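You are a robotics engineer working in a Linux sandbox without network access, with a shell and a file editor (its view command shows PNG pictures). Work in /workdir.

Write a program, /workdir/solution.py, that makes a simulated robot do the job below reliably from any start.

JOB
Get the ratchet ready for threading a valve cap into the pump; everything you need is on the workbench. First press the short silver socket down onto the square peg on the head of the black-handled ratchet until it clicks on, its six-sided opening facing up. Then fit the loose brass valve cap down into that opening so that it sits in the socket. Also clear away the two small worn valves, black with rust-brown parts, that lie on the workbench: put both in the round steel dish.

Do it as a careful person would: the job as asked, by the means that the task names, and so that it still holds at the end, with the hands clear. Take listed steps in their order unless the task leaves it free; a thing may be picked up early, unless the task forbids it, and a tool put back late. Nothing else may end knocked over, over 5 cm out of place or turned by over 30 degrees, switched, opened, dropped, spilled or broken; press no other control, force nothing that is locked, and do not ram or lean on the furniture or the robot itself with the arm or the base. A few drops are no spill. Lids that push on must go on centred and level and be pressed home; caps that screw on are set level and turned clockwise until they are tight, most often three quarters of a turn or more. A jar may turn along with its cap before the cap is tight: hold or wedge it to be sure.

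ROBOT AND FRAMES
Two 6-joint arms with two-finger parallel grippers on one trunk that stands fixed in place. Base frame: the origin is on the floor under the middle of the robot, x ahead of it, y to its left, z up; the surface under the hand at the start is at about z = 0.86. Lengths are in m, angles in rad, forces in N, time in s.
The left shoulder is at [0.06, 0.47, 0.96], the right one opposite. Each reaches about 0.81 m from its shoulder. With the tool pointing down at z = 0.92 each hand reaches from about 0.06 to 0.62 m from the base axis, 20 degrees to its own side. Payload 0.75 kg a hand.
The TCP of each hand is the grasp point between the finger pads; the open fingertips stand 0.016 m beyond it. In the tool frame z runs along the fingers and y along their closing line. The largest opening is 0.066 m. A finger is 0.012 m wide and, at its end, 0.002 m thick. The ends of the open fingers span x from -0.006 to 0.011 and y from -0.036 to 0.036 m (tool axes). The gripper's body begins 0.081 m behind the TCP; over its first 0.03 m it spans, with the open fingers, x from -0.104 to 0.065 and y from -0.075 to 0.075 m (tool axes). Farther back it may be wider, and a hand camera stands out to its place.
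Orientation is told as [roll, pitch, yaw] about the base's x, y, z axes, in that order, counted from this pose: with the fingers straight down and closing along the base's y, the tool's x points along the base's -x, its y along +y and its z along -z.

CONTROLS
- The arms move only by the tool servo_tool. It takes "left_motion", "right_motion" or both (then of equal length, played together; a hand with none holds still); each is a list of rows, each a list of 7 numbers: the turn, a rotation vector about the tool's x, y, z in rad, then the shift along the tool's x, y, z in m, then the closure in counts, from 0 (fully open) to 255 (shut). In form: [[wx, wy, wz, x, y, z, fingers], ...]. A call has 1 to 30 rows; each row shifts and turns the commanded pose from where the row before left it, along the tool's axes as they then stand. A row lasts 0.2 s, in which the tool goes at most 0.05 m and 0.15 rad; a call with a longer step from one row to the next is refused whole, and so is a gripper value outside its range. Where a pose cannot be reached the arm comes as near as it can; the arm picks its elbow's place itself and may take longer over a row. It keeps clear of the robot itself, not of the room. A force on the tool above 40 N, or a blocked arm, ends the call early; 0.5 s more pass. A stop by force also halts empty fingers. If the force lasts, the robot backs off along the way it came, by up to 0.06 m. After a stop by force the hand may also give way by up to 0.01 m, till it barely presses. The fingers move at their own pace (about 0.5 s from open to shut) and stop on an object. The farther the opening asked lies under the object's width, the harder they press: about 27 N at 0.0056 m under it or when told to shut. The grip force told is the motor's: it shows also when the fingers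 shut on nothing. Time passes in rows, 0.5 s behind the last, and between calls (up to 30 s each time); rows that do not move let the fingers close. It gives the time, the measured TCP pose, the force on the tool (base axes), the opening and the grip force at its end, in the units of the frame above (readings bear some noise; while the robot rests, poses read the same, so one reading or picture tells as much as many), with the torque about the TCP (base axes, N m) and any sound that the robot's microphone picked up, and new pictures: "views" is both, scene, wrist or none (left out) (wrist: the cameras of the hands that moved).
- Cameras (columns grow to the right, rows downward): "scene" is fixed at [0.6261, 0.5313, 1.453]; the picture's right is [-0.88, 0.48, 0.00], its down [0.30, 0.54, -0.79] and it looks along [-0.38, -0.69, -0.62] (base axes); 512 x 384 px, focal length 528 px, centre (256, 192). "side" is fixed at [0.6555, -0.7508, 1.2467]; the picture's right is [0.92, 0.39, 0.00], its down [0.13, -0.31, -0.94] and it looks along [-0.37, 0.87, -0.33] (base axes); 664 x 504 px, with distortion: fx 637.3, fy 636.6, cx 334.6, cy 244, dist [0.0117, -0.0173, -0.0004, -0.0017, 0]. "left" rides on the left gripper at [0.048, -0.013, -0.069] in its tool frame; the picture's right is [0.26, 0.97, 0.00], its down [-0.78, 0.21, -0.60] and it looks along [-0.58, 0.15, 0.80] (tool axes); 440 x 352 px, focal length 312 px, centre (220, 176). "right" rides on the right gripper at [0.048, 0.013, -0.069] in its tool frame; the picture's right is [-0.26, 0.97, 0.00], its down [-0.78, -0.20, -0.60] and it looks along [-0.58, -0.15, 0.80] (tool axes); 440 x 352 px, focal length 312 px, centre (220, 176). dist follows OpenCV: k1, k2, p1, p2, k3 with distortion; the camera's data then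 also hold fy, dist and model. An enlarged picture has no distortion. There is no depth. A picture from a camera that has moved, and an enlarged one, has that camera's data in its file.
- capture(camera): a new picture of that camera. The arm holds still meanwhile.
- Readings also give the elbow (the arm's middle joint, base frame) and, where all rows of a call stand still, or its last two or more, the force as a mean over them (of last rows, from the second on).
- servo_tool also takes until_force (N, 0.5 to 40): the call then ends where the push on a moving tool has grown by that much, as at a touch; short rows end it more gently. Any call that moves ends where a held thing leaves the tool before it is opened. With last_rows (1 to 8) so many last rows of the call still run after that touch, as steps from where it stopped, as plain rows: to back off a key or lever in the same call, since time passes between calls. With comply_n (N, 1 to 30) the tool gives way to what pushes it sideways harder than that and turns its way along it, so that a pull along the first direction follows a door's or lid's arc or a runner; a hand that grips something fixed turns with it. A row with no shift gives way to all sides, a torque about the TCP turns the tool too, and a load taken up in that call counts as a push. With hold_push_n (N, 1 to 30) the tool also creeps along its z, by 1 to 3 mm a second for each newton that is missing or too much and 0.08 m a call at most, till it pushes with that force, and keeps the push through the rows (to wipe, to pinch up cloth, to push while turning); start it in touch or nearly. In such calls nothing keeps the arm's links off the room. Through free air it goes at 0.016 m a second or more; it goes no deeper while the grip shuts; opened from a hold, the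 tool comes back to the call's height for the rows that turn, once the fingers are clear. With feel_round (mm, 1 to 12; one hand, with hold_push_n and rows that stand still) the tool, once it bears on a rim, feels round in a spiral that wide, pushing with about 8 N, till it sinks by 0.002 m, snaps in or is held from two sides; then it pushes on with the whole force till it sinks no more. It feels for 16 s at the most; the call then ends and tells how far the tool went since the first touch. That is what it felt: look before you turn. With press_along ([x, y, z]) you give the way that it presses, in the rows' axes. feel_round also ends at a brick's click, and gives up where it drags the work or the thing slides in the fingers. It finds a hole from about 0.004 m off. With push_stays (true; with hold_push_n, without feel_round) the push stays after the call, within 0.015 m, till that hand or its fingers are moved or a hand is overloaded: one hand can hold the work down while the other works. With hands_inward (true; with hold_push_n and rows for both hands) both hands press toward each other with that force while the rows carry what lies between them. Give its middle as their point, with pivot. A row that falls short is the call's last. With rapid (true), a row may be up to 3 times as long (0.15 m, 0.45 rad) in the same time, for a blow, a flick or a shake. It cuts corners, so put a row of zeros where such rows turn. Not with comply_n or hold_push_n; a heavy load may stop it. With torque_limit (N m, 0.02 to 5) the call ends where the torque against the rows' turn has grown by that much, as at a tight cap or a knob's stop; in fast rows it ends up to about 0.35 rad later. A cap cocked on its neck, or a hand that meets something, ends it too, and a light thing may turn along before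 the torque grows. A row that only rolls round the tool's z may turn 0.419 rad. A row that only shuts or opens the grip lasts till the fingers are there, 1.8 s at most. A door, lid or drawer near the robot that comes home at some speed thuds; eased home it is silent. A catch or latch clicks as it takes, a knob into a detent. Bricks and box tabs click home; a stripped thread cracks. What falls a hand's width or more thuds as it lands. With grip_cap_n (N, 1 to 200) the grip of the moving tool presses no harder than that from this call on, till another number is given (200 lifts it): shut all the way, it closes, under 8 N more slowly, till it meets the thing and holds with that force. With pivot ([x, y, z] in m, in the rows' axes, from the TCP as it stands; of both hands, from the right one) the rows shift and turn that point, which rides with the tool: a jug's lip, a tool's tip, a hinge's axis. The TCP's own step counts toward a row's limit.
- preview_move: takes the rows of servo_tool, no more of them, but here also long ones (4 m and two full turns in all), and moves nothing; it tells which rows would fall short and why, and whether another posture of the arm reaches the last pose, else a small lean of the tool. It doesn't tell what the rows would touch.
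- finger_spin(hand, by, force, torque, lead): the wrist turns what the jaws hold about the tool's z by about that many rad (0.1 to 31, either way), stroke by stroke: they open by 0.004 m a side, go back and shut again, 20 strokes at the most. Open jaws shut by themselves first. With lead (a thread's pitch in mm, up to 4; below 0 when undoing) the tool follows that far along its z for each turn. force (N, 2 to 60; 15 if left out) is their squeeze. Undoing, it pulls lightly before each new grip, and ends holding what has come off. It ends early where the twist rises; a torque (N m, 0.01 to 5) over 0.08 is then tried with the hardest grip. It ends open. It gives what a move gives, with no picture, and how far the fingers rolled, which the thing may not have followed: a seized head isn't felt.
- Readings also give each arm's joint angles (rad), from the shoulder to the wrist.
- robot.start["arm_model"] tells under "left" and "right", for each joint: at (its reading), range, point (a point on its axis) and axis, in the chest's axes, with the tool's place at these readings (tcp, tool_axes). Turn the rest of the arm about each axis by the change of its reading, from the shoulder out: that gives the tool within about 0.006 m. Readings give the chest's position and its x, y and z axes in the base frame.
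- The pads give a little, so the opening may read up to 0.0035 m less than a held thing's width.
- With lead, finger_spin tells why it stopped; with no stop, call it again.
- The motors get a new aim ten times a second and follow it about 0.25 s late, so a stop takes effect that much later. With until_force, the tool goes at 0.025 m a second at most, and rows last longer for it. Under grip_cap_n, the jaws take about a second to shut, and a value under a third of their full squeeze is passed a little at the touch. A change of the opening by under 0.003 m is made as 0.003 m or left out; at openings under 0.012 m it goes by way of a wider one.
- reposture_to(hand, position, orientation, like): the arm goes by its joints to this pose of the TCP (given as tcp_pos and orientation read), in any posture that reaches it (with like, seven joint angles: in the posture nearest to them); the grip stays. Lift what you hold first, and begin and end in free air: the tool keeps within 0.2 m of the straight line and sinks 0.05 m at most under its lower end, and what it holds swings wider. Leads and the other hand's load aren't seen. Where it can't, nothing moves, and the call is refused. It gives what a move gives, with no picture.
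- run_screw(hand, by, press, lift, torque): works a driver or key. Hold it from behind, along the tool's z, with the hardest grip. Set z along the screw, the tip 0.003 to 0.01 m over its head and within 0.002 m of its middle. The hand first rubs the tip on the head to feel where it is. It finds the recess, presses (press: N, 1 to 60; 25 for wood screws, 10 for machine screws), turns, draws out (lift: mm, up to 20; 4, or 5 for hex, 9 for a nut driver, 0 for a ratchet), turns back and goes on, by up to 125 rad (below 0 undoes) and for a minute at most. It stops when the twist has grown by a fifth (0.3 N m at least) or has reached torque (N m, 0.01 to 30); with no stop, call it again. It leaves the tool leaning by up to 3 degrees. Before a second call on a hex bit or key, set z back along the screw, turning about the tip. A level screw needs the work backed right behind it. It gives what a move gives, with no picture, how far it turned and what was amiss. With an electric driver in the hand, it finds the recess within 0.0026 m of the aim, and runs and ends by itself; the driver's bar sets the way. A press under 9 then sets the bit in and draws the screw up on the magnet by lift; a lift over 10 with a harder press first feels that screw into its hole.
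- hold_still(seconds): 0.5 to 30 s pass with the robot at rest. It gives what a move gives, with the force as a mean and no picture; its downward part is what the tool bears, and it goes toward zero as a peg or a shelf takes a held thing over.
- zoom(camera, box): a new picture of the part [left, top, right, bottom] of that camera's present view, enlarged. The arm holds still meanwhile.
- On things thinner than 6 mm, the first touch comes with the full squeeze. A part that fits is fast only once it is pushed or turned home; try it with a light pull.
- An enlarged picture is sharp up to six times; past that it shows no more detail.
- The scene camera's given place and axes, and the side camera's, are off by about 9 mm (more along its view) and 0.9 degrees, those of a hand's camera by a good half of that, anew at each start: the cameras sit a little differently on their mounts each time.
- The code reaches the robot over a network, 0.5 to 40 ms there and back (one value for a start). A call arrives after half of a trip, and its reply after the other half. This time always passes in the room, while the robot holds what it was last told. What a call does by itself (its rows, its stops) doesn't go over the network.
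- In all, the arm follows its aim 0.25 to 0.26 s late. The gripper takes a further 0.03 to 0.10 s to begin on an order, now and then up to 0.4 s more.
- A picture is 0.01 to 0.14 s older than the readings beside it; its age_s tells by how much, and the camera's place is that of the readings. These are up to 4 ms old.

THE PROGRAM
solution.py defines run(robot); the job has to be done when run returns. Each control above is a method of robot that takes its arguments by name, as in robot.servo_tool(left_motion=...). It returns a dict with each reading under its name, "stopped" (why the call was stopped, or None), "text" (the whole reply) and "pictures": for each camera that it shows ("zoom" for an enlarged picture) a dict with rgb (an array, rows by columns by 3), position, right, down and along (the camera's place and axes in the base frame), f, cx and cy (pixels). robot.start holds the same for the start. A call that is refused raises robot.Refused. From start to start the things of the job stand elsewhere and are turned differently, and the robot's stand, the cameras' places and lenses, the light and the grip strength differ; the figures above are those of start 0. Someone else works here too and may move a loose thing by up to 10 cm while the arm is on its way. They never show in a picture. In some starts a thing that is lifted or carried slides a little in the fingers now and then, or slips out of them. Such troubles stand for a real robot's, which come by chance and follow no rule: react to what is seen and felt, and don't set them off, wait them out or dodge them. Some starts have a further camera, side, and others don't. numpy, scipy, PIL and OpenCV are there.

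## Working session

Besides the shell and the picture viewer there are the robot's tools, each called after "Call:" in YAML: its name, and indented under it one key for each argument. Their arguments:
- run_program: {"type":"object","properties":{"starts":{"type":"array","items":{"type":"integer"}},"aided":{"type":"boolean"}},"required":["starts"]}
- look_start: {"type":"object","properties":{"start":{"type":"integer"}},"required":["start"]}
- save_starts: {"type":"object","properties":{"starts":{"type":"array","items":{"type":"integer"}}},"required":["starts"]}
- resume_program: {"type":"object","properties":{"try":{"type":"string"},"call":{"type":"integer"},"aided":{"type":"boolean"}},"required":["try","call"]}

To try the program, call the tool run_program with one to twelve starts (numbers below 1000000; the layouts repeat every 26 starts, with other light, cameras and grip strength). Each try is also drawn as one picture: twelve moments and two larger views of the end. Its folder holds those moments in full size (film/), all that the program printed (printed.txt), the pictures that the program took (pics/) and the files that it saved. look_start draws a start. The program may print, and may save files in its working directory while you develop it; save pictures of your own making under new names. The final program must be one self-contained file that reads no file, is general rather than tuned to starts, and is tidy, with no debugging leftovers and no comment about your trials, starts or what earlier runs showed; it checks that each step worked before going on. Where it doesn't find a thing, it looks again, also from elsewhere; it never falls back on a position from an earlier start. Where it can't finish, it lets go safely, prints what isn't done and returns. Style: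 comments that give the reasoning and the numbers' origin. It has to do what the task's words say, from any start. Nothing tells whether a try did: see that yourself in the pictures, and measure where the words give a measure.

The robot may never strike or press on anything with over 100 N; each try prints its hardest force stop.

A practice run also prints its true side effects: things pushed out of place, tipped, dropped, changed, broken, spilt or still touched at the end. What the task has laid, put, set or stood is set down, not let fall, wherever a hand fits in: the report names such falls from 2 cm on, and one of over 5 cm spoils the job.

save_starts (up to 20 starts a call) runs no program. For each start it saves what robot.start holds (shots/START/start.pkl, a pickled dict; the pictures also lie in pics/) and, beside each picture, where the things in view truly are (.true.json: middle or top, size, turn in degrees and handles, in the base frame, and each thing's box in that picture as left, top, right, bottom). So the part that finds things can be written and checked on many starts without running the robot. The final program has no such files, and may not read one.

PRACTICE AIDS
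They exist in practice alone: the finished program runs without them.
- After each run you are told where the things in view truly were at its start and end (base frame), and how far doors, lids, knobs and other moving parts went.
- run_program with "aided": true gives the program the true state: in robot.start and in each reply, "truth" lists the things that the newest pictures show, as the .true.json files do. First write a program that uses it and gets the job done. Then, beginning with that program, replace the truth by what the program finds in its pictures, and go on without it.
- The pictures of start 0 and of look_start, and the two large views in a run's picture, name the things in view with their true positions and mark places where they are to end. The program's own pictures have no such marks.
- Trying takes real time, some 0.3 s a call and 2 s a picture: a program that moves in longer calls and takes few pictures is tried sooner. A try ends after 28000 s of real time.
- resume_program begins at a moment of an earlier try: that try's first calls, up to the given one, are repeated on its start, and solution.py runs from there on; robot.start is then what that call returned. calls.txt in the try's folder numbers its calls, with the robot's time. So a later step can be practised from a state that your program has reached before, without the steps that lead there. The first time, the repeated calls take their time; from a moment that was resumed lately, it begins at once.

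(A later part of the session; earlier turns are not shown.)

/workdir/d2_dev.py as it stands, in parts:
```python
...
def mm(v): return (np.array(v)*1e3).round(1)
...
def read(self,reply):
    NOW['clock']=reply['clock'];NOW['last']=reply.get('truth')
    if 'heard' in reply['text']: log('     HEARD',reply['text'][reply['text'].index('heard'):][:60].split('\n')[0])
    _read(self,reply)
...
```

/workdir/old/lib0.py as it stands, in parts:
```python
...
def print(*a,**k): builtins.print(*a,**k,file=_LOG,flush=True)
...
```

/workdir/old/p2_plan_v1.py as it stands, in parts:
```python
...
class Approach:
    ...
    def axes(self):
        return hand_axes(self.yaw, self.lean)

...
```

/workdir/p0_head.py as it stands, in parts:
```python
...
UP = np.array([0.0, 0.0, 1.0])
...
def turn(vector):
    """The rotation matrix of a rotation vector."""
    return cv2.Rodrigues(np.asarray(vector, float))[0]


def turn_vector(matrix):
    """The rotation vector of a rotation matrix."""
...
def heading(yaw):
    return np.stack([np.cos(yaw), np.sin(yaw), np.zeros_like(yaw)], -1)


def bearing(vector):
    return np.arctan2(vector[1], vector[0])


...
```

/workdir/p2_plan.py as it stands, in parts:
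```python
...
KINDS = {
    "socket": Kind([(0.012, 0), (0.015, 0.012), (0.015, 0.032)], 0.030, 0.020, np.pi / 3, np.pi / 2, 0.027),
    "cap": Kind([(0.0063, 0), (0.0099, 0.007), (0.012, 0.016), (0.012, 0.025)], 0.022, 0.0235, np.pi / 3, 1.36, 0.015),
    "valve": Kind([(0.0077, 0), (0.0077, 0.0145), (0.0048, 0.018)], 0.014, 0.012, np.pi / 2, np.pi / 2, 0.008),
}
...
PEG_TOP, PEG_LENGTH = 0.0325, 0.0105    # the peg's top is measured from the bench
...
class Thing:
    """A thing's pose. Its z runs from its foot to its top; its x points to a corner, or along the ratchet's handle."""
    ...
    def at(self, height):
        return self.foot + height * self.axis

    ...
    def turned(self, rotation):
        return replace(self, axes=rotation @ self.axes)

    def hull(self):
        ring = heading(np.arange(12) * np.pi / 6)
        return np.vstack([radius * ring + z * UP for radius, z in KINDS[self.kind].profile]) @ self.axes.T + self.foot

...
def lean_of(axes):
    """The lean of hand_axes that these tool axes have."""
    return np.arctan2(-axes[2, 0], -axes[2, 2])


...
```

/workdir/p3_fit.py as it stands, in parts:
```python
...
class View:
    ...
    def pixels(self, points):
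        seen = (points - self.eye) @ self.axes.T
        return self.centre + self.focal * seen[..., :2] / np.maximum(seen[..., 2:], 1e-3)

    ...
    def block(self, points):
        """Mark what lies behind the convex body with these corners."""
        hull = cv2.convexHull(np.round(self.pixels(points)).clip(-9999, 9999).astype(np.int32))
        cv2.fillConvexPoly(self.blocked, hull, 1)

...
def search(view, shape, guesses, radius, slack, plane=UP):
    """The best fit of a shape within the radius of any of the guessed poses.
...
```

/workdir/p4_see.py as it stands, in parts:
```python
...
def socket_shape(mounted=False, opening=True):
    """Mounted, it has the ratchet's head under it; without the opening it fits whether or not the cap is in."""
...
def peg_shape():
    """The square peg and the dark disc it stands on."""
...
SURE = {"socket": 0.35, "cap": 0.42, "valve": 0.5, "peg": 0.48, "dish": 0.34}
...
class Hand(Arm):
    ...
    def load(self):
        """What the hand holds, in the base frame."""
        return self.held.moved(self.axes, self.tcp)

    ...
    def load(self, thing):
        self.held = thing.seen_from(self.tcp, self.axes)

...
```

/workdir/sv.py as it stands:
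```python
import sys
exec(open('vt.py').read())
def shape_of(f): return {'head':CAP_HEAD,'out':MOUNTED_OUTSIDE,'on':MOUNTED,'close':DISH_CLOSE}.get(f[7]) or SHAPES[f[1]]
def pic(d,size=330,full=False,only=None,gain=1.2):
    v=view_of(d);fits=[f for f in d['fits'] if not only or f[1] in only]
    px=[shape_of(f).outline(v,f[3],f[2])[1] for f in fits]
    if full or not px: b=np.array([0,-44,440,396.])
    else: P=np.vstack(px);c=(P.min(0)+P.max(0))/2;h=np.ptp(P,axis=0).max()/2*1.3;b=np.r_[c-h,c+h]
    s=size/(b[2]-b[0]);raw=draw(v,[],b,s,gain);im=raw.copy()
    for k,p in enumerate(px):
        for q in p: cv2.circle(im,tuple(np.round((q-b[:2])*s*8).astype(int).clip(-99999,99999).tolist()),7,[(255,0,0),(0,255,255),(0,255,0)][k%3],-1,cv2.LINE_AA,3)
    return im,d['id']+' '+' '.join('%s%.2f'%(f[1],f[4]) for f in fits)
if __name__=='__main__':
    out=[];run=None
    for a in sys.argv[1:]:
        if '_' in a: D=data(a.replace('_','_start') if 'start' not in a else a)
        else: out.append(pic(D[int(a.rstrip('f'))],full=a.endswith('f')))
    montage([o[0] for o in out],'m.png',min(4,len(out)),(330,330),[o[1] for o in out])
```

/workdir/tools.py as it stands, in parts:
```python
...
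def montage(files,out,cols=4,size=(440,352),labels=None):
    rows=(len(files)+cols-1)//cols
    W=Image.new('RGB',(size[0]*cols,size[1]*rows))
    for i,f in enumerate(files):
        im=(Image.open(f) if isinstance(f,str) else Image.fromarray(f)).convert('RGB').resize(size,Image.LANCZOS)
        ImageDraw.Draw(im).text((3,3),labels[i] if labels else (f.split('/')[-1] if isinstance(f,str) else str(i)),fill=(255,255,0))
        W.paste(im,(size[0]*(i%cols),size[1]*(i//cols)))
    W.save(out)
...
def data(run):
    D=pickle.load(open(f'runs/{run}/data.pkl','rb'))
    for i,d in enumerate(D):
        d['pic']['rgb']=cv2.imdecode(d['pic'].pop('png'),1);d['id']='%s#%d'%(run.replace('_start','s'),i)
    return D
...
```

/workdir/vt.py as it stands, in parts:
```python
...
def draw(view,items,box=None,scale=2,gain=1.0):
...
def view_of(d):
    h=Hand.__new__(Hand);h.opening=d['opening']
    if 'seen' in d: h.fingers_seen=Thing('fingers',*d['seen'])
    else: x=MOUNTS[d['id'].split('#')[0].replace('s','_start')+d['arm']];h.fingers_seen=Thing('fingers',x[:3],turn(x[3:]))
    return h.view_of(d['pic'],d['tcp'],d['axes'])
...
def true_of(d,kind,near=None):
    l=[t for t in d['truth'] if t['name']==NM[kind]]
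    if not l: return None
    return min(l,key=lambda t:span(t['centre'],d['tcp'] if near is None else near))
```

```bash
cd /workdir && ls runs | tail -16 && for r in runs/031_* runs/032_*; do echo "== $r"; grep -E " thread | seat |hover" $r/log.txt | sed -E 's/along -?[0-9.]+ across -?[0-9.]+ z -?[0-9.]+ \[[^]]*\] //; s/ +/ /g' | cut -c1-200 | paste - - | cut -c1-230; done
```

```text
030_start0
030_start2
031_start0
031_start1
031_start3
031_start4
031_start5
031_start8
032_start11
032_start12
032_start13
032_start15
032_start16
032_start17
032_start7
032_start9
== runs/031_start0
 40 thread 0 [left yaw -53 lean 15 cost 0.1]	 51 hover | true along -6 across 1 z 3 tilt 20 yaw -2 ERR peg (0.9 1.5 0.2) (0.7 0.5 0.8) (-0.2 -1.1 -0.8) mean (0.2 -0.3 0.0)
 91 seat [left yaw -79 lean 38 cost 0.8]	 102 hover | true along -2 across -1 z 5 tilt 0 yaw 1 ERR socket (0.4 0.2 -0.7) (1.6 1.5 -1.3) (0.5 0.8 -0.5) mean (1.0 1.2 -0.9)
== runs/031_start1
 49 thread 0 [left yaw -31 lean 22 cost 0.4]	 60 hover | true along -5 across -1 z 3 tilt 21 yaw -2 ERR peg (1.6 1.2 0.5) (2.3 1.3 -0.4) (-0.4 0.3 -1.1) mean (0.9 0.8 -0.7)
 99 seat [left yaw -88 lean 20 cost 0.2]	 113 hover | true along 1 across 0 z 1 tilt 1 yaw 1 ERR socket (-1.1 -3.1 -0.2) (-1.4 -1.4 1.1) (-1.4 1.6 0.7) mean (-1.4 0.1 0.9)
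== runs/031_start3
 52 thread 0 [left yaw -56 lean 16 cost 0.0]	 62 hover | true along -5 across 2 z 4 tilt 21 yaw 2 ERR peg (-0.7 -0.9 -0.9) (-1.8 -1.6 0.1) (1.6 -2.2 0.0) mean (-0.1 -1.9 0.1)
 98 seat [right yaw 66 lean 39 cost 0.7]	 111 hover | true along -1 across 0 z -0 tilt 1 yaw 1 ERR socket (3.3 1.0 2.5) (1.4 1.0 2.3) (-0.4 -1.5 -0.9) mean (0.5 -0.3 0.7)
== runs/031_start4
 54 thread 0 [left yaw -25 lean 18 cost 0.3]	 68 hover | true along -7 across -0 z 3 tilt 20 yaw -2 ERR peg (2.7 0.8 -1.8) (2.0 -0.1 -1.3) mean (2.0 -0.1 -1.3)
 107 seat [left yaw -25 lean 43 cost 1.2]	 167 seat [right yaw 34 lean 25 cost 0.3]
 179 hover | true along 1 across -2 z 5 tilt 0 yaw 0 ERR socket (-1.8 1.5 -4.1) (-1.6 1.6 -2.3) (-0.6 1.3 1.4) mean (-1.1 1.5 -0.5)	
== runs/031_start5
 46 thread 0 [left yaw -29 lean 15 cost 0.3]	 60 hover | true along -3 across -1 z 1 tilt 20 yaw 2 ERR peg (0.0 0.2 0.1) (-1.6 -0.4 1.1) (-0.5 -0.6 1.1) mean (-1.1 -0.5 1.1)
 97 seat [left yaw -40 lean 16 cost 0.2]	 110 hover | true along 1 across -1 z 3 tilt 0 yaw 0 ERR socket (1.0 1.3 0.0) (0.1 0.4 0.2) (0.6 -0.8 0.4) mean (0.4 -0.2 0.3)
== runs/031_start8
 38 thread 0 [left yaw -53 lean 16 cost 0.0]	 52 hover | true along -6 across -0 z 1 tilt 21 yaw -0 ERR peg (1.3 -2.0 0.7) (1.5 -1.2 1.0) (1.5 0.7 -0.2) mean (1.5 -0.3 0.4)
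 63 thread 0 [left yaw -63 lean 16 cost 0.0]	 76 hover | true along -6 across -1 z 1 tilt 14 yaw 11 ERR peg (4.5 -2.9 1.4) (1.9 0.8 1.1) mean (1.9 0.8 1.1)
 87 thread 1 [left yaw -35 lean 2 cost 0.5]	 97 hover | true along -7 across -1 z 2 tilt 17 yaw 30 ERR peg (5.0 0.7 -1.0) (3.3 0.2 1.0) (2.1 1.3 0.4) mean (2.7 0.8 0.7)
 108 thread 2 [left yaw -17 lean 4 cost 0.8]	 120 hover | true along -2 across -1 z 1 tilt 23 yaw -29 ERR peg (0.7 1.8 0.8) (-0.1 1.9 0.2) (-3.1 0.6 2.8) mean (-1.6 1.3 1.5)
 189 thread 0 [left yaw -69 lean 16 cost 0.0]	 201 hover | true along -5 across 3 z 3 tilt 20 yaw -1 ERR peg (3.0 -3.5 0.3) (1.4 -3.0 0.6) (2.0 -1.0 -1.5) mean (1.7 -2.0 -0.4)
 240 seat [left yaw -76 lean 8 cost 0.1]	 254 hover | true along 1 across 0 z 4 tilt 0 yaw 1 ERR socket (0.6 -3.2 -0.0) (-0.3 -1.9 0.2) (0.0 0.7 -0.3) mean (-0.2 -0.6 -0.1)
 260 seat [left yaw -74 lean 5 cost 0.3]	 267 hover | true along -0 across 1 z 4 tilt 0 yaw 1 ERR socket (0.7 -2.9 -0.6) (-0.2 -1.8 -0.3) (-0.6 0.7 -0.9) mean (-0.4 -0.5 -0.6)
== runs/032_start11
 55 thread 0 [left yaw -84 lean 15 cost 0.2]	 67 hover | true along -6 across -1 z 3 tilt 20 yaw 2 ERR peg (1.9 1.2 0.1) (1.7 0.6 0.4) (1.1 -0.4 -2.2) mean (1.4 0.1 -0.9)
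 106 seat [left yaw -60 lean 16 cost 0.0]	 265 seat [left yaw -60 lean 16 cost 0.0]
 278 hover | true along -0 across 1 z 4 tilt 1 yaw 1 ERR socket (1.5 0.1 0.3) (0.4 -0.3 0.1) (0.1 0.1 -2.1) mean (0.3 -0.1 -1.0)	
== runs/032_start12
 52 thread 0 [left yaw -81 lean 20 cost 0.1]	 63 hover | true along -7 across -3 z 3 tilt 21 yaw -30 ERR peg (2.0 6.6 3.7) (3.9 6.1 3.3) (0.5 1.1 -2.0) mean (2.2 3.6 0.6)
 74 thread 0 [left yaw -81 lean 31 cost 0.4]	 124 thread 0 [left yaw -53 lean 20 cost 2.1]
 134 hover | true along -7 across -2 z 3 tilt 21 yaw 2 ERR peg (3.0 2.4 2.5) (3.6 2.5 3.6) (1.0 0.2 -2.9) mean (2.3 1.3 0.4)	 174 seat [left yaw -59 lean 16 cost 0.0]
 185 hover | true along -1 across -1 z 5 tilt 3 yaw 0 ERR socket (3.9 1.2 -1.8) (2.7 0.7 -0.9) (-2.0 2.6 -2.8) mean (0.3 1.7 -1.9)	
== runs/032_start13
 60 thread 0 [left yaw -46 lean 13 cost 0.0]	 70 hover | true along -5 across 1 z 3 tilt 20 yaw -0 ERR peg (-3.7 2.6 -3.3) (-1.3 0.6 -2.9) (1.9 -1.8 1.0) mean (0.3 -0.6 -1.0)
 104 seat [left yaw -87 lean 38 cost 0.9]	 117 hover | true along 3 across 0 z 7 tilt 1 yaw 1 ERR socket (-2.3 0.3 -3.9) (-2.2 -1.1 -2.4) (-2.3 0.3 -3.9) mean (-2.2 -0.4 -3.1)
 123 seat [left yaw -87 lean 39 cost 0.9]	 131 hover | true along 6 across 1 z 3 tilt 0 yaw 0 ERR socket (-2.6 1.5 -4.0) (-5.6 0.7 -0.4) (-5.1 -2.2 1.4) mean (-5.3 -0.7 0.5)
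 136 seat [left yaw -85 lean 38 cost 0.9]	 143 hover | true along 2 across -2 z 7 tilt 1 yaw 0 ERR socket (-0.0 1.6 -4.2) (-4.3 1.2 -1.6) (-0.0 1.6 -4.2) mean (-2.2 1.4 -2.9)
 208 seat [right yaw 33 lean 17 cost 0.2]	 218 hover | true along 2 across -3 z 2 tilt 1 yaw -1 ERR socket (-2.3 -1.0 -1.4) (-3.1 2.2 -0.0) (-3.1 2.7 1.4) mean (-3.1 2.5 0.7)
 224 seat [right yaw 35 lean 15 cost 0.1]	 231 hover | true along 1 across -2 z 5 tilt 0 yaw 0 ERR socket (1.0 -0.8 -2.3) (-0.4 1.6 -1.2) (-2.2 2.2 0.6) mean (-1.3 1.9 -0.3)
== runs/032_start15
 53 thread 0 [left yaw -78 lean 18 cost 0.1]	 70 hover | true along -5 across 2 z 3 tilt 21 yaw -2 ERR peg (2.9 -4.0 4.4) (2.3 -2.3 2.8) (1.6 1.2 -2.6) mean (1.9 -0.5 0.1)
 105 seat [right yaw 42 lean 18 cost 0.1]	 114 hover | true along -0 across 1 z 5 tilt 1 yaw 0 ERR socket (2.3 -0.7 0.6) (1.3 -0.1 -0.2) (-1.4 -0.6 -2.0) mean (-0.0 -0.3 -1.1)
== runs/032_start16
 52 thread 0 [left yaw -27 lean 18 cost 0.4]	 65 hover | true along 1 across 4 z 7 tilt 19 yaw 2 ERR peg (-5.3 -4.1 -1.9) (-3.6 -3.3 -3.0) (-5.3 -4.1 -1.9) mean (-4.4 -3.7 -2.4)
== runs/032_start17
 55 thread 0 [left yaw -78 lean 16 cost 2.4]	 72 hover | true along -4 across 2 z 2 tilt 20 yaw 4 ERR peg (-3.9 -3.2 -1.4) (-1.1 -2.4 -0.6) (0.8 -1.3 0.1) mean (-0.1 -1.9 -0.2)
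 109 seat [left yaw -51 lean 13 cost 0.0]	 123 hover | true along 0 across 2 z 3 tilt 2 yaw 0 ERR socket (-0.7 -1.0 -2.4) (-0.4 -1.4 -2.1) (1.2 -1.6 1.6) mean (0.4 -1.5 -0.3)
== runs/032_start7
 72 thread 0 [left yaw -50 lean 15 cost 0.0]	 85 hover | true along -6 across 0 z 3 tilt 20 yaw 2 ERR peg (2.1 0.6 -0.2) (1.8 0.1 0.4) (0.0 0.3 -0.5) mean (0.9 0.2 -0.0)
 122 seat [left yaw -61 lean 30 cost 0.3]	 131 hover | true along 1 across -0 z 5 tilt 1 yaw 0 ERR socket (2.0 -1.7 -0.2) (0.7 -1.5 -1.3) (-1.3 1.0 -0.3) mean (-0.3 -0.2 -0.8)
== runs/032_start9
 46 thread 0 [left yaw -64 lean 15 cost 0.0]	 62 hover | true along -3 across -2 z -0 tilt 21 yaw -4 ERR peg (-0.4 2.5 5.0) (0.5 1.0 2.2) (-0.4 2.5 5.0) mean (0.1 1.7 3.6)
 133 seat [left yaw -77 lean 14 cost 0.1]	 146 hover | true along -0 across -1 z 2 tilt 1 yaw -1 ERR socket (4.0 0.4 1.7) (1.9 0.7 0.8) (-0.4 1.5 -0.5) mean (0.7 1.1 0.1)
```

```bash
cd /workdir && grep -nE "thread|seat|locate|load" runs/032_start7/log.txt | sed -n 1,34p | cut -c1-120
```

```text
3:   20    #5 locate dish(343,-276,-11 t1 y-0 s0.78) d [  3.    1.7 -11.1] | off true [ 40.   2. -11.] tilt 0
4:   20    #5 locate dish(301,-280,1 t1 y-1 s0.83) d [-12.2   4.2   1.3] | off true [-2. -1.  1.] tilt 0
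5:   20    #5 locate dish(302,-280,3 t1 y-1 s0.84) d [-7.  -2.3  2.7] | off true [-0. -1.  3.] tilt 0
8:   24    #6 locate peg(318,-9,-1 t0 y12 s0.71) d [ -9.6 -11.8  -1.2] | off true [ 8. -1. -1.] tilt None
14:   32    #8 locate socket(426,282,-7 t0 y3 s0.20) d [ -3.5 -23.1  -7.3] | off true [-15. -92.  -7.] tilt 0
18:   51    #14 locate dish(345,-274,-11 t1 y-2 s0.60) d [-23.7 -15.9 -10.5] | off true [ 42.   5. -10.] tilt 0
19:   51    #14 locate dish(301,-279,2 t0 y-0 s0.47) d [-14.2 -25.    1.6] | off true [-3. -0.  2.] tilt 0
20:   51    #14 locate dish(301,-282,1 t1 y-1 s0.83) d [-11.2   1.3   1.2] | off true [-2. -3.  1.] tilt 0
21:   51    #14 locate dish(303,-282,1 t0 y-1 s0.85) d [-9.3 -4.9  1.1] | off true [ 0. -3.  1.] tilt 0
24:   56    #15 locate peg(318,-9,-1 t1 y7 s0.72) d [-11.  -11.6  -1. ] | off true [ 8. -1. -1.] tilt None
30:   63    #17 locate socket(444,375,0 t0 y37 s0.55) d [-0.9 -2.7  0.5] | off true [3. 1. 0.] tilt 0
31:   68    #18 locate socket(444,373,-0 t1 y36 s0.58) d [ 0.4 -1.5 -0.6] | off true [ 3. -1. -0.] tilt 0
33:   72    #19 load socket(441,374,9 t1 y41 s0.58) d [-1.   0.4  0.2] | off true [ 4. -2. -1.] tilt 1
34:   72 thread 0 [left yaw -50 lean 15 cost 0.0]
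35:   78    #20 load socket(279,-38,56 t21 y10 s0.62) d [ 0.  -0.   0.1] | off true [ 5. -4.  2.] tilt 20
36:   78    #20 locate peg(312,-11,2 t1 y6 s0.69) d [-6.3 -1.7  3. ] | off true [ 2. -2.  2.] tilt None
37:   80    #21 load socket(286,-27,45 t21 y8 s0.65) d [-0.2  0.1  0. ] | off true [ 4. -4.  2.] tilt 20
38:   80    #21 locate peg(312,-10,1 t1 y6 s0.68) d [ 0.5  0.2 -0.6] | off true [ 2. -2.  1.] tilt None
39:   81    #22 load socket(336,15,44 t21 y8 s0.68) d [-0.  -0.1  0.1] | off true [ 3. -3.  1.] tilt 20
40:   81    #22 locate peg(314,-11,2 t0 y10 s0.73) d [ 1.6 -0.9  0.2] | off true [ 3. -3.  2.] tilt None
41:   82    #23 load socket(311,-6,43 t21 y10 s0.65) d [-0.1  0.1 -0.1] | off true [ 3. -4.  2.] tilt 20
51:  106    #24 locate peg(312,-12,0 t0 y-29 s0.09) d [-1.3 -1.1  0.4] | off true [-0. -3.  0.] tilt None
52:  106    #24 locate socket(313,-12,22 t1 y0 s0.69) d [-0.3 -0.7  0.4] | off true [ 1. -3.  0.] tilt 0
53:  106    #24 locate socket(313,-11,22 t1 y-1 s0.57) d [ 0.5  0.7 -0.9] | off true [ 1. -2. -0.] tilt 0
58:  116    #26 locate cap(445,-12,2 t0 y20 s0.68) d [1.5 0.5 1.5] | off true [ 3. -1.  1.] tilt 0
59:  119    #27 locate cap(445,-13,1 t1 y20 s0.63) d [-0.1 -1.  -1. ] | off true [ 3. -2.  0.] tilt 0
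61:  122    #28 load cap(444,-15,11 t2 y20 s0.61) d [-0.2 -1.1  0.1] | off true [ 3. -3.  0.] tilt 1
62:  122 seat [left yaw -61 lean 30 cost 0.3]
63:  126    #29 load cap(271,-36,78 t1 y-1 s0.58) d [ 0.5 -0.4 -0.4] | off true [ 4. -3.  0.] tilt 2
64:  126    #29 locate socket(313,-10,23 t0 y9 s0.48) d [-0.3  1.1  1.4] | off true [ 1. -1.  1.] tilt 0
65:  127    #30 load cap(290,-29,67 t1 y9 s0.60) d [0.1 0.6 0.5] | off true [ 5. -3.  2.] tilt 1
66:  127    #30 locate socket(314,-10,24 t1 y8 s0.48) d [ 1.1 -0.4  1.1] | off true [ 2. -1.  2.] tilt 0
67:  129    #31 load cap(339,11,67 t1 y9 s0.60) d [-0.3 -0.5 -0.2] | off true [ 3. -3.  1.] tilt 1
68:  129    #31 locate socket(316,-13,23 t0 y8 s0.49) d [ 3.3 -2.9  0.1] | off true [ 4. -4.  1.] tilt 0
```

```bash
cd /workdir && python3 sv.py 032_7 20f 21f 22f 23f 29f 30f 31f 32f
```

```text
(no output)
```

View /workdir/m.png

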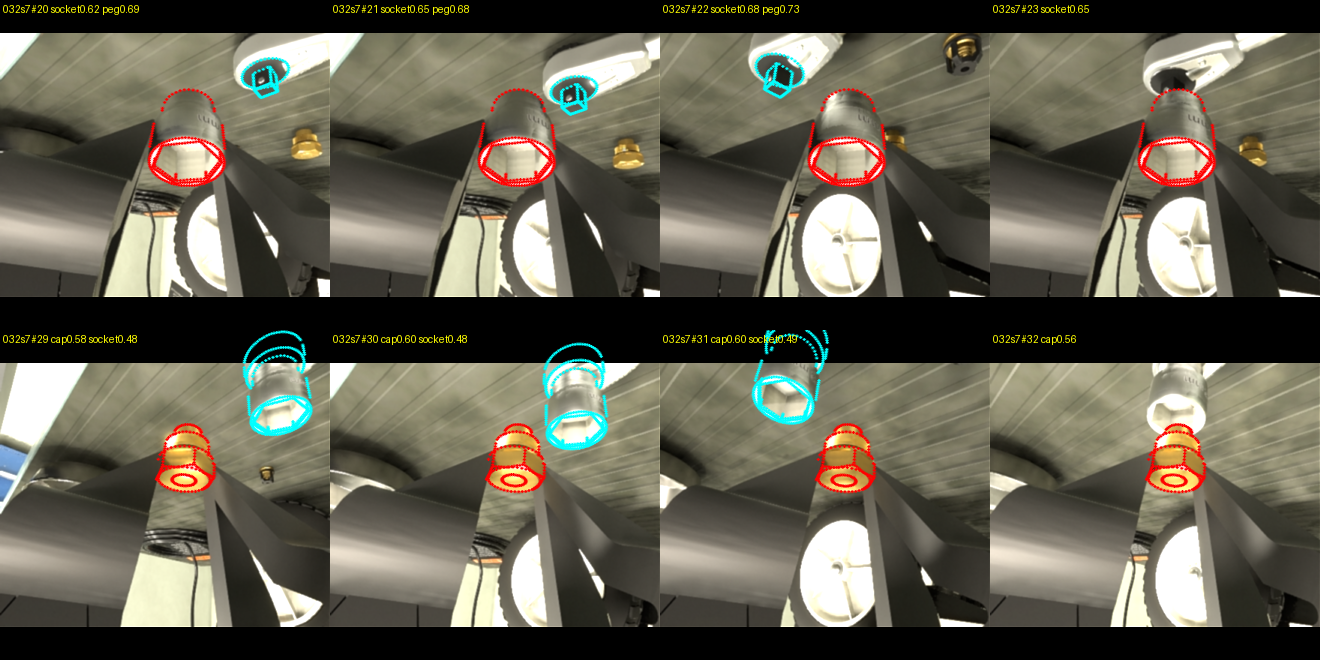

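```bash
cd /workdir && awk '$1>=100 && $1<=146' runs/032_start13/log.txt | cut -c1-170 | sed -E 's/ +/ /g'; echo; awk '$1>=50 && $1<=70' runs/032_start16/log.txt | cut -c1-170| sed -E 's/ +/ /g'
```

```text
 100 #21 locate cap(532,155,9 t4 y31 s0.67) d [-2.2 -0.2 -4.9] | off true [ 4. -7. 8.] tilt 0
 102 opening 0.0209
 104 #22 load cap(532,155,21 t3 y32 s0.58) d [0. 0.6 0.9] | off true [ 4. -6. 10.] tilt 0
 104 seat [left yaw -87 lean 38 cost 0.9]
 110 #23 load cap(314,-18,80 t5 y-87 s0.63) d [ 0.8 -0.8 -0.2] | off true [-3. -5. -2.] tilt 1
 110 #23 locate socket(361,-15,24 t4 y33 s0.58) d [-4.9 -3.1 0.8] | off true [-0. -7. 2.] tilt 0
 111 #24 load cap(326,-15,64 t3 y-89 s0.61) d [-1.1 0.2 -0.1] | off true [-4. -6. -2.] tilt 0
 111 #24 locate socket(360,-13,22 t3 y33 s0.63) d [-0.4 1.5 -1.6] | off true [-0. -6. 0.] tilt 0
 113 #25 load cap(393,-12,65 t5 y-86 s0.63) d [ 0.9 0.1 -0.3] | off true [-3. -6. -2.] tilt 1
 113 #25 locate socket(361,-10,18 t4 y34 s0.33) d [ 0.3 4.8 -5.8] | off true [ 0. -3. -4.] tilt 0
 114 #26 load cap(360,-18,65 t3 y-89 s0.59) d [-0.7 -1.2 -0.2] | off true [-4. -7. -3.] tilt 1
 117 hover along 0.4 across -0.1 z 3.4 [ 2.4 -3. 5.7] | true along 3 across 0 z 7 tilt 1 yaw 1 ERR socket (-2.3 0.3 -3.9) (-2.2 -1.1 -2.4) (-2.3 0.3 -3.9) mean (-
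 121 down along 2.2 across 1.3 z -9.5 [ 1.9 -2.3 8.6] | true along 5 across 1 z -6 tilt 1 yaw 1
 123 #27 load cap(361,-12,62 t4 y-86 s0.63) d [0.6 1.5 0.4] | off true [-3. -5. -2.] tilt 1
 123 seat [left yaw -87 lean 39 cost 0.9]
 126 #28 load cap(308,-17,79 t4 y-87 s0.60) d [-0.3 -0. 0. ] | off true [-2. -5. -1.] tilt 1
 126 #28 locate socket(360,-14,24 t4 y33 s0.59) d [-0.6 -0.2 1.4] | off true [-1. -7. 2.] tilt 0
 127 #29 load cap(323,-16,67 t3 y-88 s0.61) d [-0.1 -0.8 -0.6] | off true [-4. -7. -2.] tilt 0
 127 #29 locate socket(363,-14,21 t3 y33 s0.59) d [ 2.8 0.7 -3.6] | off true [ 2. -6. -1.] tilt 0
 129 #30 load cap(388,-9,69 t4 y-86 s0.60) d [0.1 1.1 0.9] | off true [-4. -6. -3.] tilt 1
 129 #30 locate socket(363,-11,19 t4 y34 s0.36) d [ 2.6 3.7 -5.4] | off true [ 2. -3. -3.] tilt 0
 130 #31 load cap(362,-13,62 t4 y-86 s0.59) d [-0.1 -0.4 -0.2] | off true [-4. -5. -2.] tilt 0
 131 hover along 0.3 across 0.7 z 3.0 [ 2.7 -1.4 5.5] | true along 6 across 1 z 3 tilt 0 yaw 0 ERR socket (-2.6 1.5 -4.0) (-5.6 0.7 -0.4) (-5.1 -2.2 1.4) mean (-5.
 133 down along 3.8 across 0.3 z 0.4 [ 2.5 -1.9 10. ] | true along 8 across 1 z 1 tilt 1 yaw 1
 136 #32 load cap(362,-14,69 t3 y-88 s0.59) d [-0.1 -0.4 -0.1] | off true [-3. -6. -3.] tilt 1
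 136 seat [left yaw -85 lean 38 cost 0.9]
 137 #33 load cap(310,-18,77 t4 y-86 s0.59) d [0.1 0.9 0.3] | off true [-3. -6. -2.] tilt 1
 137 #33 locate socket(358,-14,25 t4 y33 s0.59) d [-4.2 -2.2 4.8] | off true [-2. -7. 3.] tilt 0
 139 #34 load cap(322,-18,68 t4 y-87 s0.59) d [ 0.4 -0.7 -0.1] | off true [-3. -6. -2.] tilt 0
 139 #34 locate socket(363,-14,22 t4 y33 s0.59) d [ 4.1 0.5 -2.6] | off true [ 2. -6. 0.] tilt 0
 140 #35 load cap(387,-12,67 t4 y-87 s0.60) d [-0.4 0.2 -0.1] | off true [-3. -6. -3.] tilt 0
 140 #35 locate socket(363,-10,18 t4 y34 s0.34) d [ 4.9 3.9 -6.7] | off true [ 2. -3. -4.] tilt 0
 142 #36 load cap(359,-16,66 t4 y-87 s0.59) d [ 0.1 -0.3 -0.1] | off true [-3. -6. -2.] tilt 0
 143 hover along -0.4 across -0.2 z 3.6 [ 3. -1. 6.8] | true along 2 across -2 z 7 tilt 1 yaw 0 ERR socket (-0.0 1.6 -4.2) (-4.3 1.2 -1.6) (-0.0 1.6 -4.2) mean (

 51 opening 0.028
 52 #11 load socket(440,38,7 t4 y-12 s0.55) d [-1.6 -1.9 -0.3] | off true [ 0. -6. -5.] tilt 6
 52 thread 0 [left yaw -27 lean 18 cost 0.4]
 57 #12 load socket(288,-36,58 t19 y34 s0.69) d [ 0.2 -0.1 -0.1] | off true [ 0. -12. 7.] tilt 17
 57 #12 locate peg(317,-20,9 t3 y3 s0.59) d [ 4.9 -25.3 6.7] | off true [ 6. -13. 9.] tilt None
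 58 #13 load socket(297,-45,52 t20 y33 s0.71) d [-0.4 0.5 0.2] | off true [ 0. -12. 7.] tilt 18
 58 #13 locate peg(317,-19,10 t5 y1 s0.68) d [-0.3 0.9 1.2] | off true [ 5. -12. 10.] tilt None
 60 #14 load socket(329,11,52 t21 y34 s0.69) d [-0.2 0.1 -0. ] | off true [ -0. -13. 6.] tilt 19
 60 #14 locate peg(305,-25,2 t3 y3 s0.00) d [-12.1 -4.5 -7. ] | off true [ -6. -18. 2.] tilt None
 61 #15 load socket(312,-16,50 t21 y33 s0.71) d [-0.1 0. -0. ] | off true [ -1. -13. 7.] tilt 19
 65 hover along -3.9 across 0.3 z 4.2 [ 1.3 -2.4 4.9] | true along 1 across 4 z 7 tilt 19 yaw 2 ERR peg (-5.3 -4.1 -1.9) (-3.6 -3.3 -3.0) (-5.3 -4.1 -1.9) mean (-
 69 slid along 3.6 across 0.9 z 1.3 [-7.1 15.8 3.6] | true along 8 across 5 z 4 tilt 18 yaw 0
```

```bash
cd /workdir && cat tools.py | head -60; cat > t_line.py <<'EOF'
exec(open('vt.py').read())
import glob,sys
def thing(f): return Thing(f[1],f[2],f[3],f[4])
def cases(pat):
    for r in sorted(sum([glob.glob('runs/'+p+'_*') for p in pat],[])):
        D=data(r[5:])
        for k,d in enumerate(D):
            tags=[f[0] for f in d['fits']]
            if k>3 and tags==['load'] and all([f[0] for f in D[k-j]['fits']]==['load','locate'] and D[k-j]['fits'][1][1] in('peg','socket') for j in (1,2,3)):
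                yield D[k-3:k+1]
def error(d,load,target,axis=None):
    a,b=true_of(d,load.kind),true_of(d,target.kind)
    if not(a and b): return None
    R=turn(np.cross(target.axis if axis is None else axis,UP))
    top=PEG_TOP if target.kind=='peg' else 0.032
    true=np.array(a['centre'])-KINDS[load.kind].height/2*(R@load.axis)-np.array(b['centre'])-(0.0055 if target.kind=='peg' else 0.016)*UP
    U=heading(bearing(d['axes'][:,1])-np.pi/2)
    return 1e3*(R@(load.foot-target.at(top))-true)@np.array([U,np.cross(UP,U),UP]).T
if __name__=='__main__':
  E={}
  for S in cases(['031','032']):
    d=S[3];load=thing(d['fits'][0]);T=[thing(s['fits'][1]) for s in S[:3]]
    if load.score<0.45 or T[0].score<SURE[T[0].kind]: continue
    l,r=[t if t.score>SURE[t.kind] else T[0] for t in T[1:]]
    mean=replace(l,foot=(l.foot+r.foot)/2).turned(turn(turn_vector(r.axes@l.axes.T)/2))
    v=view_of(d);v.block(load.hull())
    sh=socket_shape(True) if mean.kind=='socket' else peg_shape();sh.in_view=0.4
    h=search(v,sh,[mean],0.006,[0.002]*3+[0.01]*3,v.axes[2])
    e0,e1=error(d,load,mean),error(d,load,h)
    if e0 is None: continue
    E.setdefault(mean.kind,[]).append(np.r_[e0,e1])
    print(d['id'].ljust(11),mean.kind.ljust(6),'lean %2.0f'%np.degrees(lean_of(d['axes'])),e0.round(1),e1.round(1),'%.2f'%h.score)
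  for k in E: print(k,np.mean(E[k],0),np.std(E[k],0))
EOF
python3 t_line.py
```

```text
import json,glob,pickle,numpy as np
def truth(s):
    out={}
    for f in sorted(glob.glob(f'shots/{s}/pics/*.true.json')):
        for t in json.load(open(f))['things']:
            out[(t['name'],tuple(t['centre']))]=t
    return list(out.values())
def start(s): return pickle.load(open(f'shots/{s}/start.pkl','rb'))
from PIL import Image, ImageDraw
def montage(files,out,cols=4,size=(440,352),labels=None):
    rows=(len(files)+cols-1)//cols
    W=Image.new('RGB',(size[0]*cols,size[1]*rows))
    for i,f in enumerate(files):
        im=(Image.open(f) if isinstance(f,str) else Image.fromarray(f)).convert('RGB').resize(size,Image.LANCZOS)
        ImageDraw.Draw(im).text((3,3),labels[i] if labels else (f.split('/')[-1] if isinstance(f,str) else str(i)),fill=(255,255,0))
        W.paste(im,(size[0]*(i%cols),size[1]*(i//cols)))
    W.save(out)
import cv2
def loadpic(f):
    j=json.load(open(f.replace('.png','.json')));j={k:(np.array(v) if isinstance(v,list) else v) for k,v in j.items()}
    j['rgb']=np.array(Image.open(f).convert('RGB'));return j
def pr(p,X):
    d=np.asarray(X)-p['position'];z=d@p['along']
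    return np.stack([p['cx']+p['f']*(d@p['right'])/z,p['cy']+p['f']*(d@p['down'])/z],-1)
def topview(p,c,half,n=500):
    g=np.linspace(half,-half,n);X=np.stack(np.broadcast_arrays(c[0]+g[:,None],c[1]+g[None,:],c[2]),-1)
    uv=pr(p,X).astype(np.float32)-0.5
    return cv2.remap(p['rgb'],uv[...,0],uv[...,1],cv2.INTER_LINEAR)
def data(run):
    D=pickle.load(open(f'runs/{run}/data.pkl','rb'))
    for i,d in enumerate(D):
        d['pic']['rgb']=cv2.imdecode(d['pic'].pop('png'),1);d['id']='%s#%d'%(run.replace('_start','s'),i)
    return D
def show(D,out='m.png',cols=4,size=(440,352)): montage([d['pic']['rgb'] for d in D],out,cols,size,[d['id']+' '+d['tag'] for d in D])
import os
def runs(pat='02[789]_*'): return sorted(os.path.basename(os.path.dirname(f)) for f in glob.glob(f'runs/{pat}/data.pkl'))
def alldata(pat='02[789]_*'): return [d for r in runs(pat) for d in data(r)]
031s0#14    peg    lean 34 [ 1.  -0.1  0.1] [0.5 0.7 0.1] 0.42
031s0#23    socket lean 37 [-0.7  1.2 -0.8] [ 0.2  1.2 -0.3] 0.60
031s1#16    peg    lean 44 [ 1.8  0.3 -0.8] [ 1.4  0.6 -0.4] 0.71
031s1#25    socket lean 21 [-0.2 -1.1  1. ] [-0.4 -0.5  0.8] 0.58
031s3#16    peg    lean 35 [ 0.6 -0.3 -0.1] [0.6 2.2 0.3] 0.70
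031s3#25    socket lean 38 [-0.   0.7  0.2] [-0.  -0.3 -0.6] 0.61
031s4#16    peg    lean 35 [ 2.3  0.1 -1.1] [1.3 0.8 0.2] 0.64
031s4#38    socket lean 24 [-0.2  1.   0.1] [-0.7 -0.   0.3] 0.62
031s5#15    peg    lean 35 [-0.7  0.5  0.2] [0.  1.3 0.4] 0.62
031s5#24    socket lean 15 [ 0.4 -0.2  0.6] [0.4 1.1 1. ] 0.59
031s8#14    peg    lean 33 [ 1.  -0.1 -0.3] [ 0.4 -0.1 -0. ] 0.51
031s8#26    peg    lean 26 [-1.7  2.5  3.2] [-2.1  2.   1.4] 0.57
031s8#42    peg    lean 30 [ 2.2 -0.6 -0.6] [ 1.4 -0.1 -0.1] 0.64
031s8#51    socket lean  5 [-0.2 -0.7 -0.3] [-0.6 -0.4 -0. ] 0.57
031s8#55    socket lean  5 [-0.1 -0.2 -0. ] [-0.2  0.4  0.3] 0.53
032s11#16   peg    lean 30 [ 0.9  1.1 -0.7] [ 0.1  1.1 -0.7] 0.59
032s11#58   socket lean 16 [ 0.5 -0.3 -0.8] [ 0.4 -0.1 -0.7] 0.62
032s12#16   peg    lean 43 [1.4 2.6 1.4] [ 2.3  1.4 -0.1] 0.69
032s12#33   peg    lean 41 [3.  1.  0.4] [2.3 1.3 0.1] 0.69
032s12#42   socket lean 15 [ 0.2  0.8 -0.7] [-0.2  0.8 -0.5] 0.44
032s13#16   peg    lean 33 [ 1.2  1.4 -0.4] [1.9 5.2 0.5] 0.68
032s13#26   socket lean 38 [-1.3 -1.4 -4.3] [ 0.4  4.2 -2.1] 0.74
032s13#31   socket lean 39 [-1.  -3.3 -0.3] [-0.7 -0.3 -0.4] 0.64
032s13#36   socket lean 39 [-2.1 -0.2 -3.7] [0.1 0.5 0.2] 0.68
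032s13#53   socket lean 14 [-0.1  2.6  1.3] [ 0.3 -2.6  2.7] 0.57
032s13#58   socket lean 13 [ 1.1  1.2 -0. ] [ 1.  -2.9  0.5] 0.64
032s15#16   peg    lean 30 [ 1.6 -0.9  0.3] [1.1 0.1 0.3] 0.70
032s15#25   socket lean 21 [-0.4  0.2 -1. ] [-0.5 -0.2 -0.5] 0.56
032s16#15   peg    lean 40 [-4.4 -1.  -2.7] [-2.1 -0.3  1.2] 0.59
032s17#17   peg    lean 27 [ 0.8 -0.   0.1] [0.6 0.9 0.5] 0.53
032s17#27   socket lean 13 [ 0.7  0.4 -0.2] [ 0.6  0.5 -0.7] 0.54
032s7#23    peg    lean 35 [ 1.4 -0.2  0.5] [ 0.8 -0.1  0.5] 0.70
032s7#32    socket lean 30 [ 0.2 -0.3 -0.6] [ 0.2  0.8 -0.4] 0.49
032s9#15    peg    lean 26 [0.4 1.1 4.4] [-1.3  2.6  1.9] 0.00
032s9#33    socket lean 16 [0.5 0.2 0.3] [0.5 0.  0. ] 0.54
peg [0.75 0.43 0.24 0.54 1.15 0.36] [1.67 1.02 1.56 1.29 1.32 0.62]
socket [-0.15  0.03 -0.51  0.04  0.13 -0.01] [0.74 1.23 1.36 0.48 1.45 0.94]
```

```bash
cd /workdir && cat > t_line2.py <<'EOF'
exec(open('t_line.py').read().split("if __name__")[0])
out=[]
for S in cases(['032']):
    d=S[3]
    if d['id'] not in('032s13#16','032s13#26','032s13#31','032s13#36','032s13#53','032s13#58','032s16#15','032s9#15'): continue
    load=thing(d['fits'][0]);T=[thing(s['fits'][1]) for s in S[:3]]
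    l,r=[t if t.score>SURE[t.kind] else T[0] for t in T[1:]]
    mean=replace(l,foot=(l.foot+r.foot)/2).turned(turn(turn_vector(r.axes@l.axes.T)/2))
    v=view_of(d);v.block(load.hull())
    sh=socket_shape(True) if mean.kind=='socket' else peg_shape();sh.in_view=0.4
    h=search(v,sh,[mean],0.006,[0.002]*3+[0.01]*3,v.axes[2])
    c=v.pixels(load.foot);b=np.r_[c-[80,90],c+[80,70]]
    im=draw(v,[load,h],b,330/160,1.1);out.append((im,d['id']+' age %.2f'%d['pic']['age_s'] if 'age_s' in d['pic'] else d['id']))
    print(d['id'],true_of(d,load.kind)['centre'],true_of(d,mean.kind)['centre'],mm(load.middle),mm(h.at(0.027 if h.kind=='peg' else 0.016)),mm(h.foot-mean.foot))
montage([o[0] for o in out],'m.png',4,(330,330),[o[1] for o in out])
EOF
python3 t_line2.py
```

```text
032s13#16 [0.351, 0.001, 0.916] [0.36, -0.008, 0.887] [351.2  -6.9 919.5] [356.8 -16.8 890. ] [-3.4 -1.9 -1.1]
032s13#26 [0.363, -0.012, 0.941] [0.36, -0.008, 0.898] [359.1 -18.6 937.7] [354.2 -13.3 896.5] [-5.6  1.3 -2.5]
032s13#31 [0.365, -0.008, 0.937] [0.36, -0.008, 0.898] [361.3 -13.1 934.6] [358.7 -12.6 895.8] [-3.1  0.1 -0. ]
032s13#36 [0.361, -0.011, 0.941] [0.36, -0.008, 0.898] [358.1 -16.8 938.6] [359.  -12.5 895.5] [-0.7  2.1 -3.9]
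032s13#53 [0.36, -0.011, 0.933] [0.36, -0.008, 0.898] [365.9  -9.7 932.6] [365.1  -4.9 894.9] [-3.4  4.1 -1.5]
032s13#58 [0.362, -0.011, 0.937] [0.361, -0.008, 0.898] [367.5 -10.  935.9] [364.7  -6.  896.2] [-2.6  2.9 -0.6]
032s16#15 [0.308, 0.0, 0.918] [0.31, -0.008, 0.887] [307.3 -12.6 924.7] [313.2 -20.2 892.5] [-2.2  0.7 -4. ]
032s9#15 [0.302, 0.001, 0.91] [0.31, -0.008, 0.887] [297.3  -6.8 919.3] [302.8 -18.8 894.9] [-1.1 -2.   2.5]
```

View /workdir/m.png

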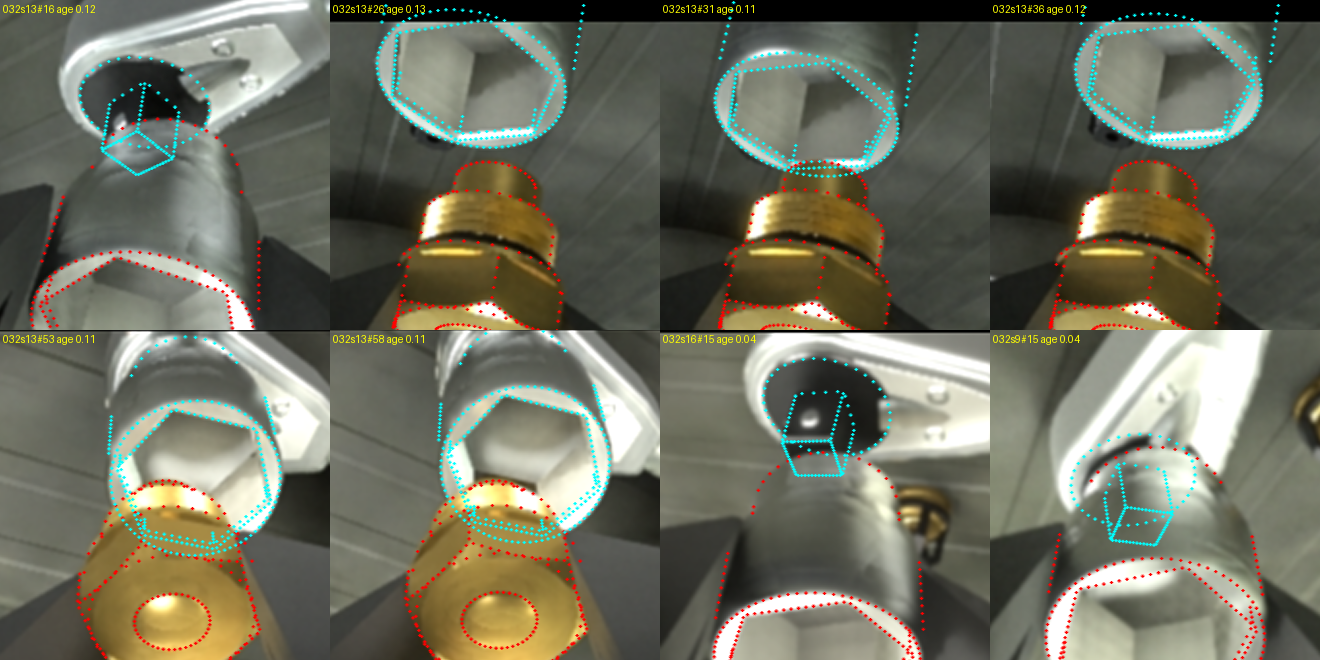

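```bash
cd /workdir && for r in runs/031_* runs/032_*; do grep -E "slid|righted|press" $r/log.txt | sed -E 's/ +/ /g; s/\| true/|/' | awk -v r=${r#runs/} '/slid/{printf "\n%s %s",r,$0} /righted/{printf "\n      %s",$0} /press/{n++; last=$0; if ($NF=="True") printf "  CLICK"}'; done | cut -c1-150; echo; awk '$1>=69 && $1<=110' runs/032_start16/log.txt | cut -c1-150| sed -E 's/ +/ /g'
```

```text
031_start0  55 slid along 3.1 across -0.5 z -1.3 [-10.4 13.8 0.8] | along 1 across -1 z -1 tilt 16 yaw -0
       60 righted along 3.6 across 0.3 z -8.6 [-10.3 14.6 -1.6] | along 1 across -1 z -6 tilt 6 yaw 0  CLICK
031_start1  63 slid along 4.5 across 0.7 z -1.6 [-7.1 19.1 2. ] | along 1 across -0 z -0 tilt 20 yaw -4
       68 righted along 4.7 across 2.9 z -7.0 [-6.7 20. -2.2] | along 0 across -0 z -4 tilt 1 yaw -2  CLICK
031_start3  66 slid along 2.7 across -0.5 z -0.8 [-10.1 17.7 2.1] | along -1 across 0 z -0 tilt 20 yaw 2
       71 righted along 3.5 across 1.5 z -9.9 [-11. 19.3 -2.3] | along 0 across 0 z -8 tilt 0 yaw -1  CLICK
031_start4  72 slid along 2.4 across -0.1 z -2.3 [-9.8 14.1 -0.1] | along 0 across 0 z -2 tilt 20 yaw -2
       76 righted along 2.2 across -1.4 z -8.1 [-13.3 15.5 -2.2] | along -0 across 0 z -7 tilt 0 yaw -0  CLICK
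031_start5  64 slid along 2.8 across 0.5 z -1.2 [-7.6 18.7 0.3] | along 1 across 0 z -2 tilt 17 yaw 1
       68 righted along 3.2 across -0.0 z -5.8 [-10.7 20.6 -2.6] | along 1 across -0 z -5 tilt 3 yaw 0  CLICK
031_start8  56 slid along 3.3 across 2.8 z -0.2 [-11. 19.5 3.3] | along -4 across 3 z -2 tilt 29 yaw 13
       61 righted along 5.8 across 2.4 z 2.0 [-11.4 20.1 5.6] | along -3 across 2 z -0 tilt 11 yaw 14
031_start8  80 slid along 3.0 across 0.7 z 2.6 [-11.7 21.7 3. ] | along -1 across 0 z 0 tilt 14 yaw 11
       85 righted along 4.2 across 0.2 z 2.2 [-14.8 24. 4. ] | along 2 across 1 z 1 tilt 6 yaw 13
031_start8  101 slid along 3.0 across 2.2 z 1.5 [-10. 22.4 3.5] | along -1 across 2 z 0 tilt 17 yaw 31
       106 righted along 5.6 across 1.8 z 1.8 [-13.1 21.8 4.9] | along 3 across 3 z 1 tilt 5 yaw 31
031_start8  124 slid along 2.6 across -0.1 z 2.6 [-12.4 21.4 3.5] | along -2 across -0 z 1 tilt 20 yaw -32
       129 righted along 3.9 across -1.7 z 3.3 [-13.7 21.3 5.2] | along -0 across 0 z 2 tilt 7 yaw -33
031_start8  205 slid along 1.3 across -1.3 z -1.7 [-10.8 16. 0.1] | along -0 across -0 z -2 tilt 20 yaw -1
       210 righted along 1.4 across -1.5 z -7.9 [-12.3 17.7 -3.5] | along -0 across 0 z -8 tilt 1 yaw 1  CLICK
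032_start11  71 slid along 1.9 across 0.2 z -2.2 [-11. 17.1 0.3] | along 0 across -0 z -2 tilt 20 yaw 2
       75 righted along 3.5 across -1.3 z -9.3 [-13.5 18.7 -3. ] | along -0 across -0 z -8 tilt 1 yaw -0  CLICK
032_start12  67 slid along 3.2 across 0.2 z 0.8 [-10. 15.4 3.8] | along -4 across -3 z 1 tilt 20 yaw -30
       72 righted along 5.4 across -0.6 z -1.4 [-8.7 9.7 1.2] | along -3 across -1 z 1 tilt 1 yaw -31
032_start12  138 slid along 6.0 across 0.3 z 0.7 [-7.2 16.4 2.2] | along 0 across -1 z -0 tilt 20 yaw -0
       143 righted along 5.2 across 0.2 z -7.2 [-6.8 15.1 -1.1] | along 1 across -2 z -6 tilt 1 yaw -1  CLICK
032_start13  74 slid along 1.9 across -0.4 z -2.2 [-11.5 16.9 1.6] | along 0 across 0 z -1 tilt 19 yaw -0
       79 righted along 3.0 across 4.2 z -9.9 [-11.7 20.8 -3.4] | along 1 across 0 z -6 tilt 1 yaw 0  CLICK
032_start15  74 slid along 2.2 across -1.5 z -1.7 [-11.9 17.3 1. ] | along -2 across 0 z -2 tilt 20 yaw -1
       78 righted along 1.6 across -3.8 z -5.3 [-13.7 14.7 0.2] | along -1 across -0 z -8 tilt 1 yaw -0  CLICK
032_start16  69 slid along 3.6 across 0.9 z 1.3 [-7.1 15.8 3.6] | along 8 across 5 z 4 tilt 18 yaw 0
       73 righted along 5.9 across 1.9 z -6.0 [-7.9 19.7 -0.4] | along 9 across -2 z 1 tilt 3 yaw 2
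032_start17  76 slid along 2.4 across -1.2 z -1.5 [-10.6 13.1 0.9] | along 0 across 0 z -2 tilt 18 yaw 4
       81 righted along 2.8 across 0.7 z -7.2 [-11.4 14. -1.8] | along -0 across 1 z -8 tilt 2 yaw 2  CLICK
032_start7  89 slid along 2.9 across 0.3 z -1.4 [-9.6 16.6 1.7] | along 1 across -0 z -1 tilt 19 yaw 2
       94 righted along 3.8 across 1.7 z -8.8 [-10.4 19.2 -2.3] | along 0 across -0 z -7 tilt 1 yaw -0  CLICK
032_start9  66 slid along 2.6 across 0.1 z 2.3 [-10.4 21. 7.1] | along 1 across -1 z -1 tilt 20 yaw -2
       71 righted along 4.0 across -1.4 z -6.6 [-8.4 15.6 -1.2] | along 0 across -1 z -8 tilt 2 yaw -1  CLICK

 69 slid along 3.6 across 0.9 z 1.3 [-7.1 15.8 3.6] | true along 8 across 5 z 4 tilt 18 yaw 0
 73 righted along 5.9 across 1.9 z -6.0 [-7.9 19.7 -0.4] | true along 9 across -2 z 1 tilt 3 yaw 2
 74 press [314.3 -22. 924.7] [-9.3 19.3 2.6] False
 75 press [314.3 -22. 924.7] [-5.4 12. 8. ] False
 76 press [314.4 -22.1 924.7] [-1.6 1.6 14.2] False
 76 press [314.4 -22.1 924.7] [-3.7 8.7 15.7] False
 77 press [314.4 -22.1 924.7] [-0.6 -2.5 22.5] False
 78 press [313.9 -22.6 920.2] [-1.3 -0.3 19.5] False
 79 press [313.2 -18.1 900.6] [ 5.6 -13.3 17.4] False
 80 press [313.2 -18.1 900.6] [ 5.8 -15.9 20.2] False
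 80 press [313.1 -18.1 900.6] [ 5.1 -8.8 21.2] False
 85 #16 load socket(307,-7,62 t60 y53 s0.43) d [-11.1 10.7 11.9] | off true [ -1. 1. -13.] tilt 35
 85 SETBACK the socket has turned too far in the fingers
 86 aside [left yaw -30 lean -10 cost 12.0] socket(297,289,14 t87 y57 s0.43)
 91 #17 load socket(316,271,52 t162 y47 s0.31) d [ 16.9 -17.8 16.4] | off true [ 3. 1. -13.] tilt 59
```

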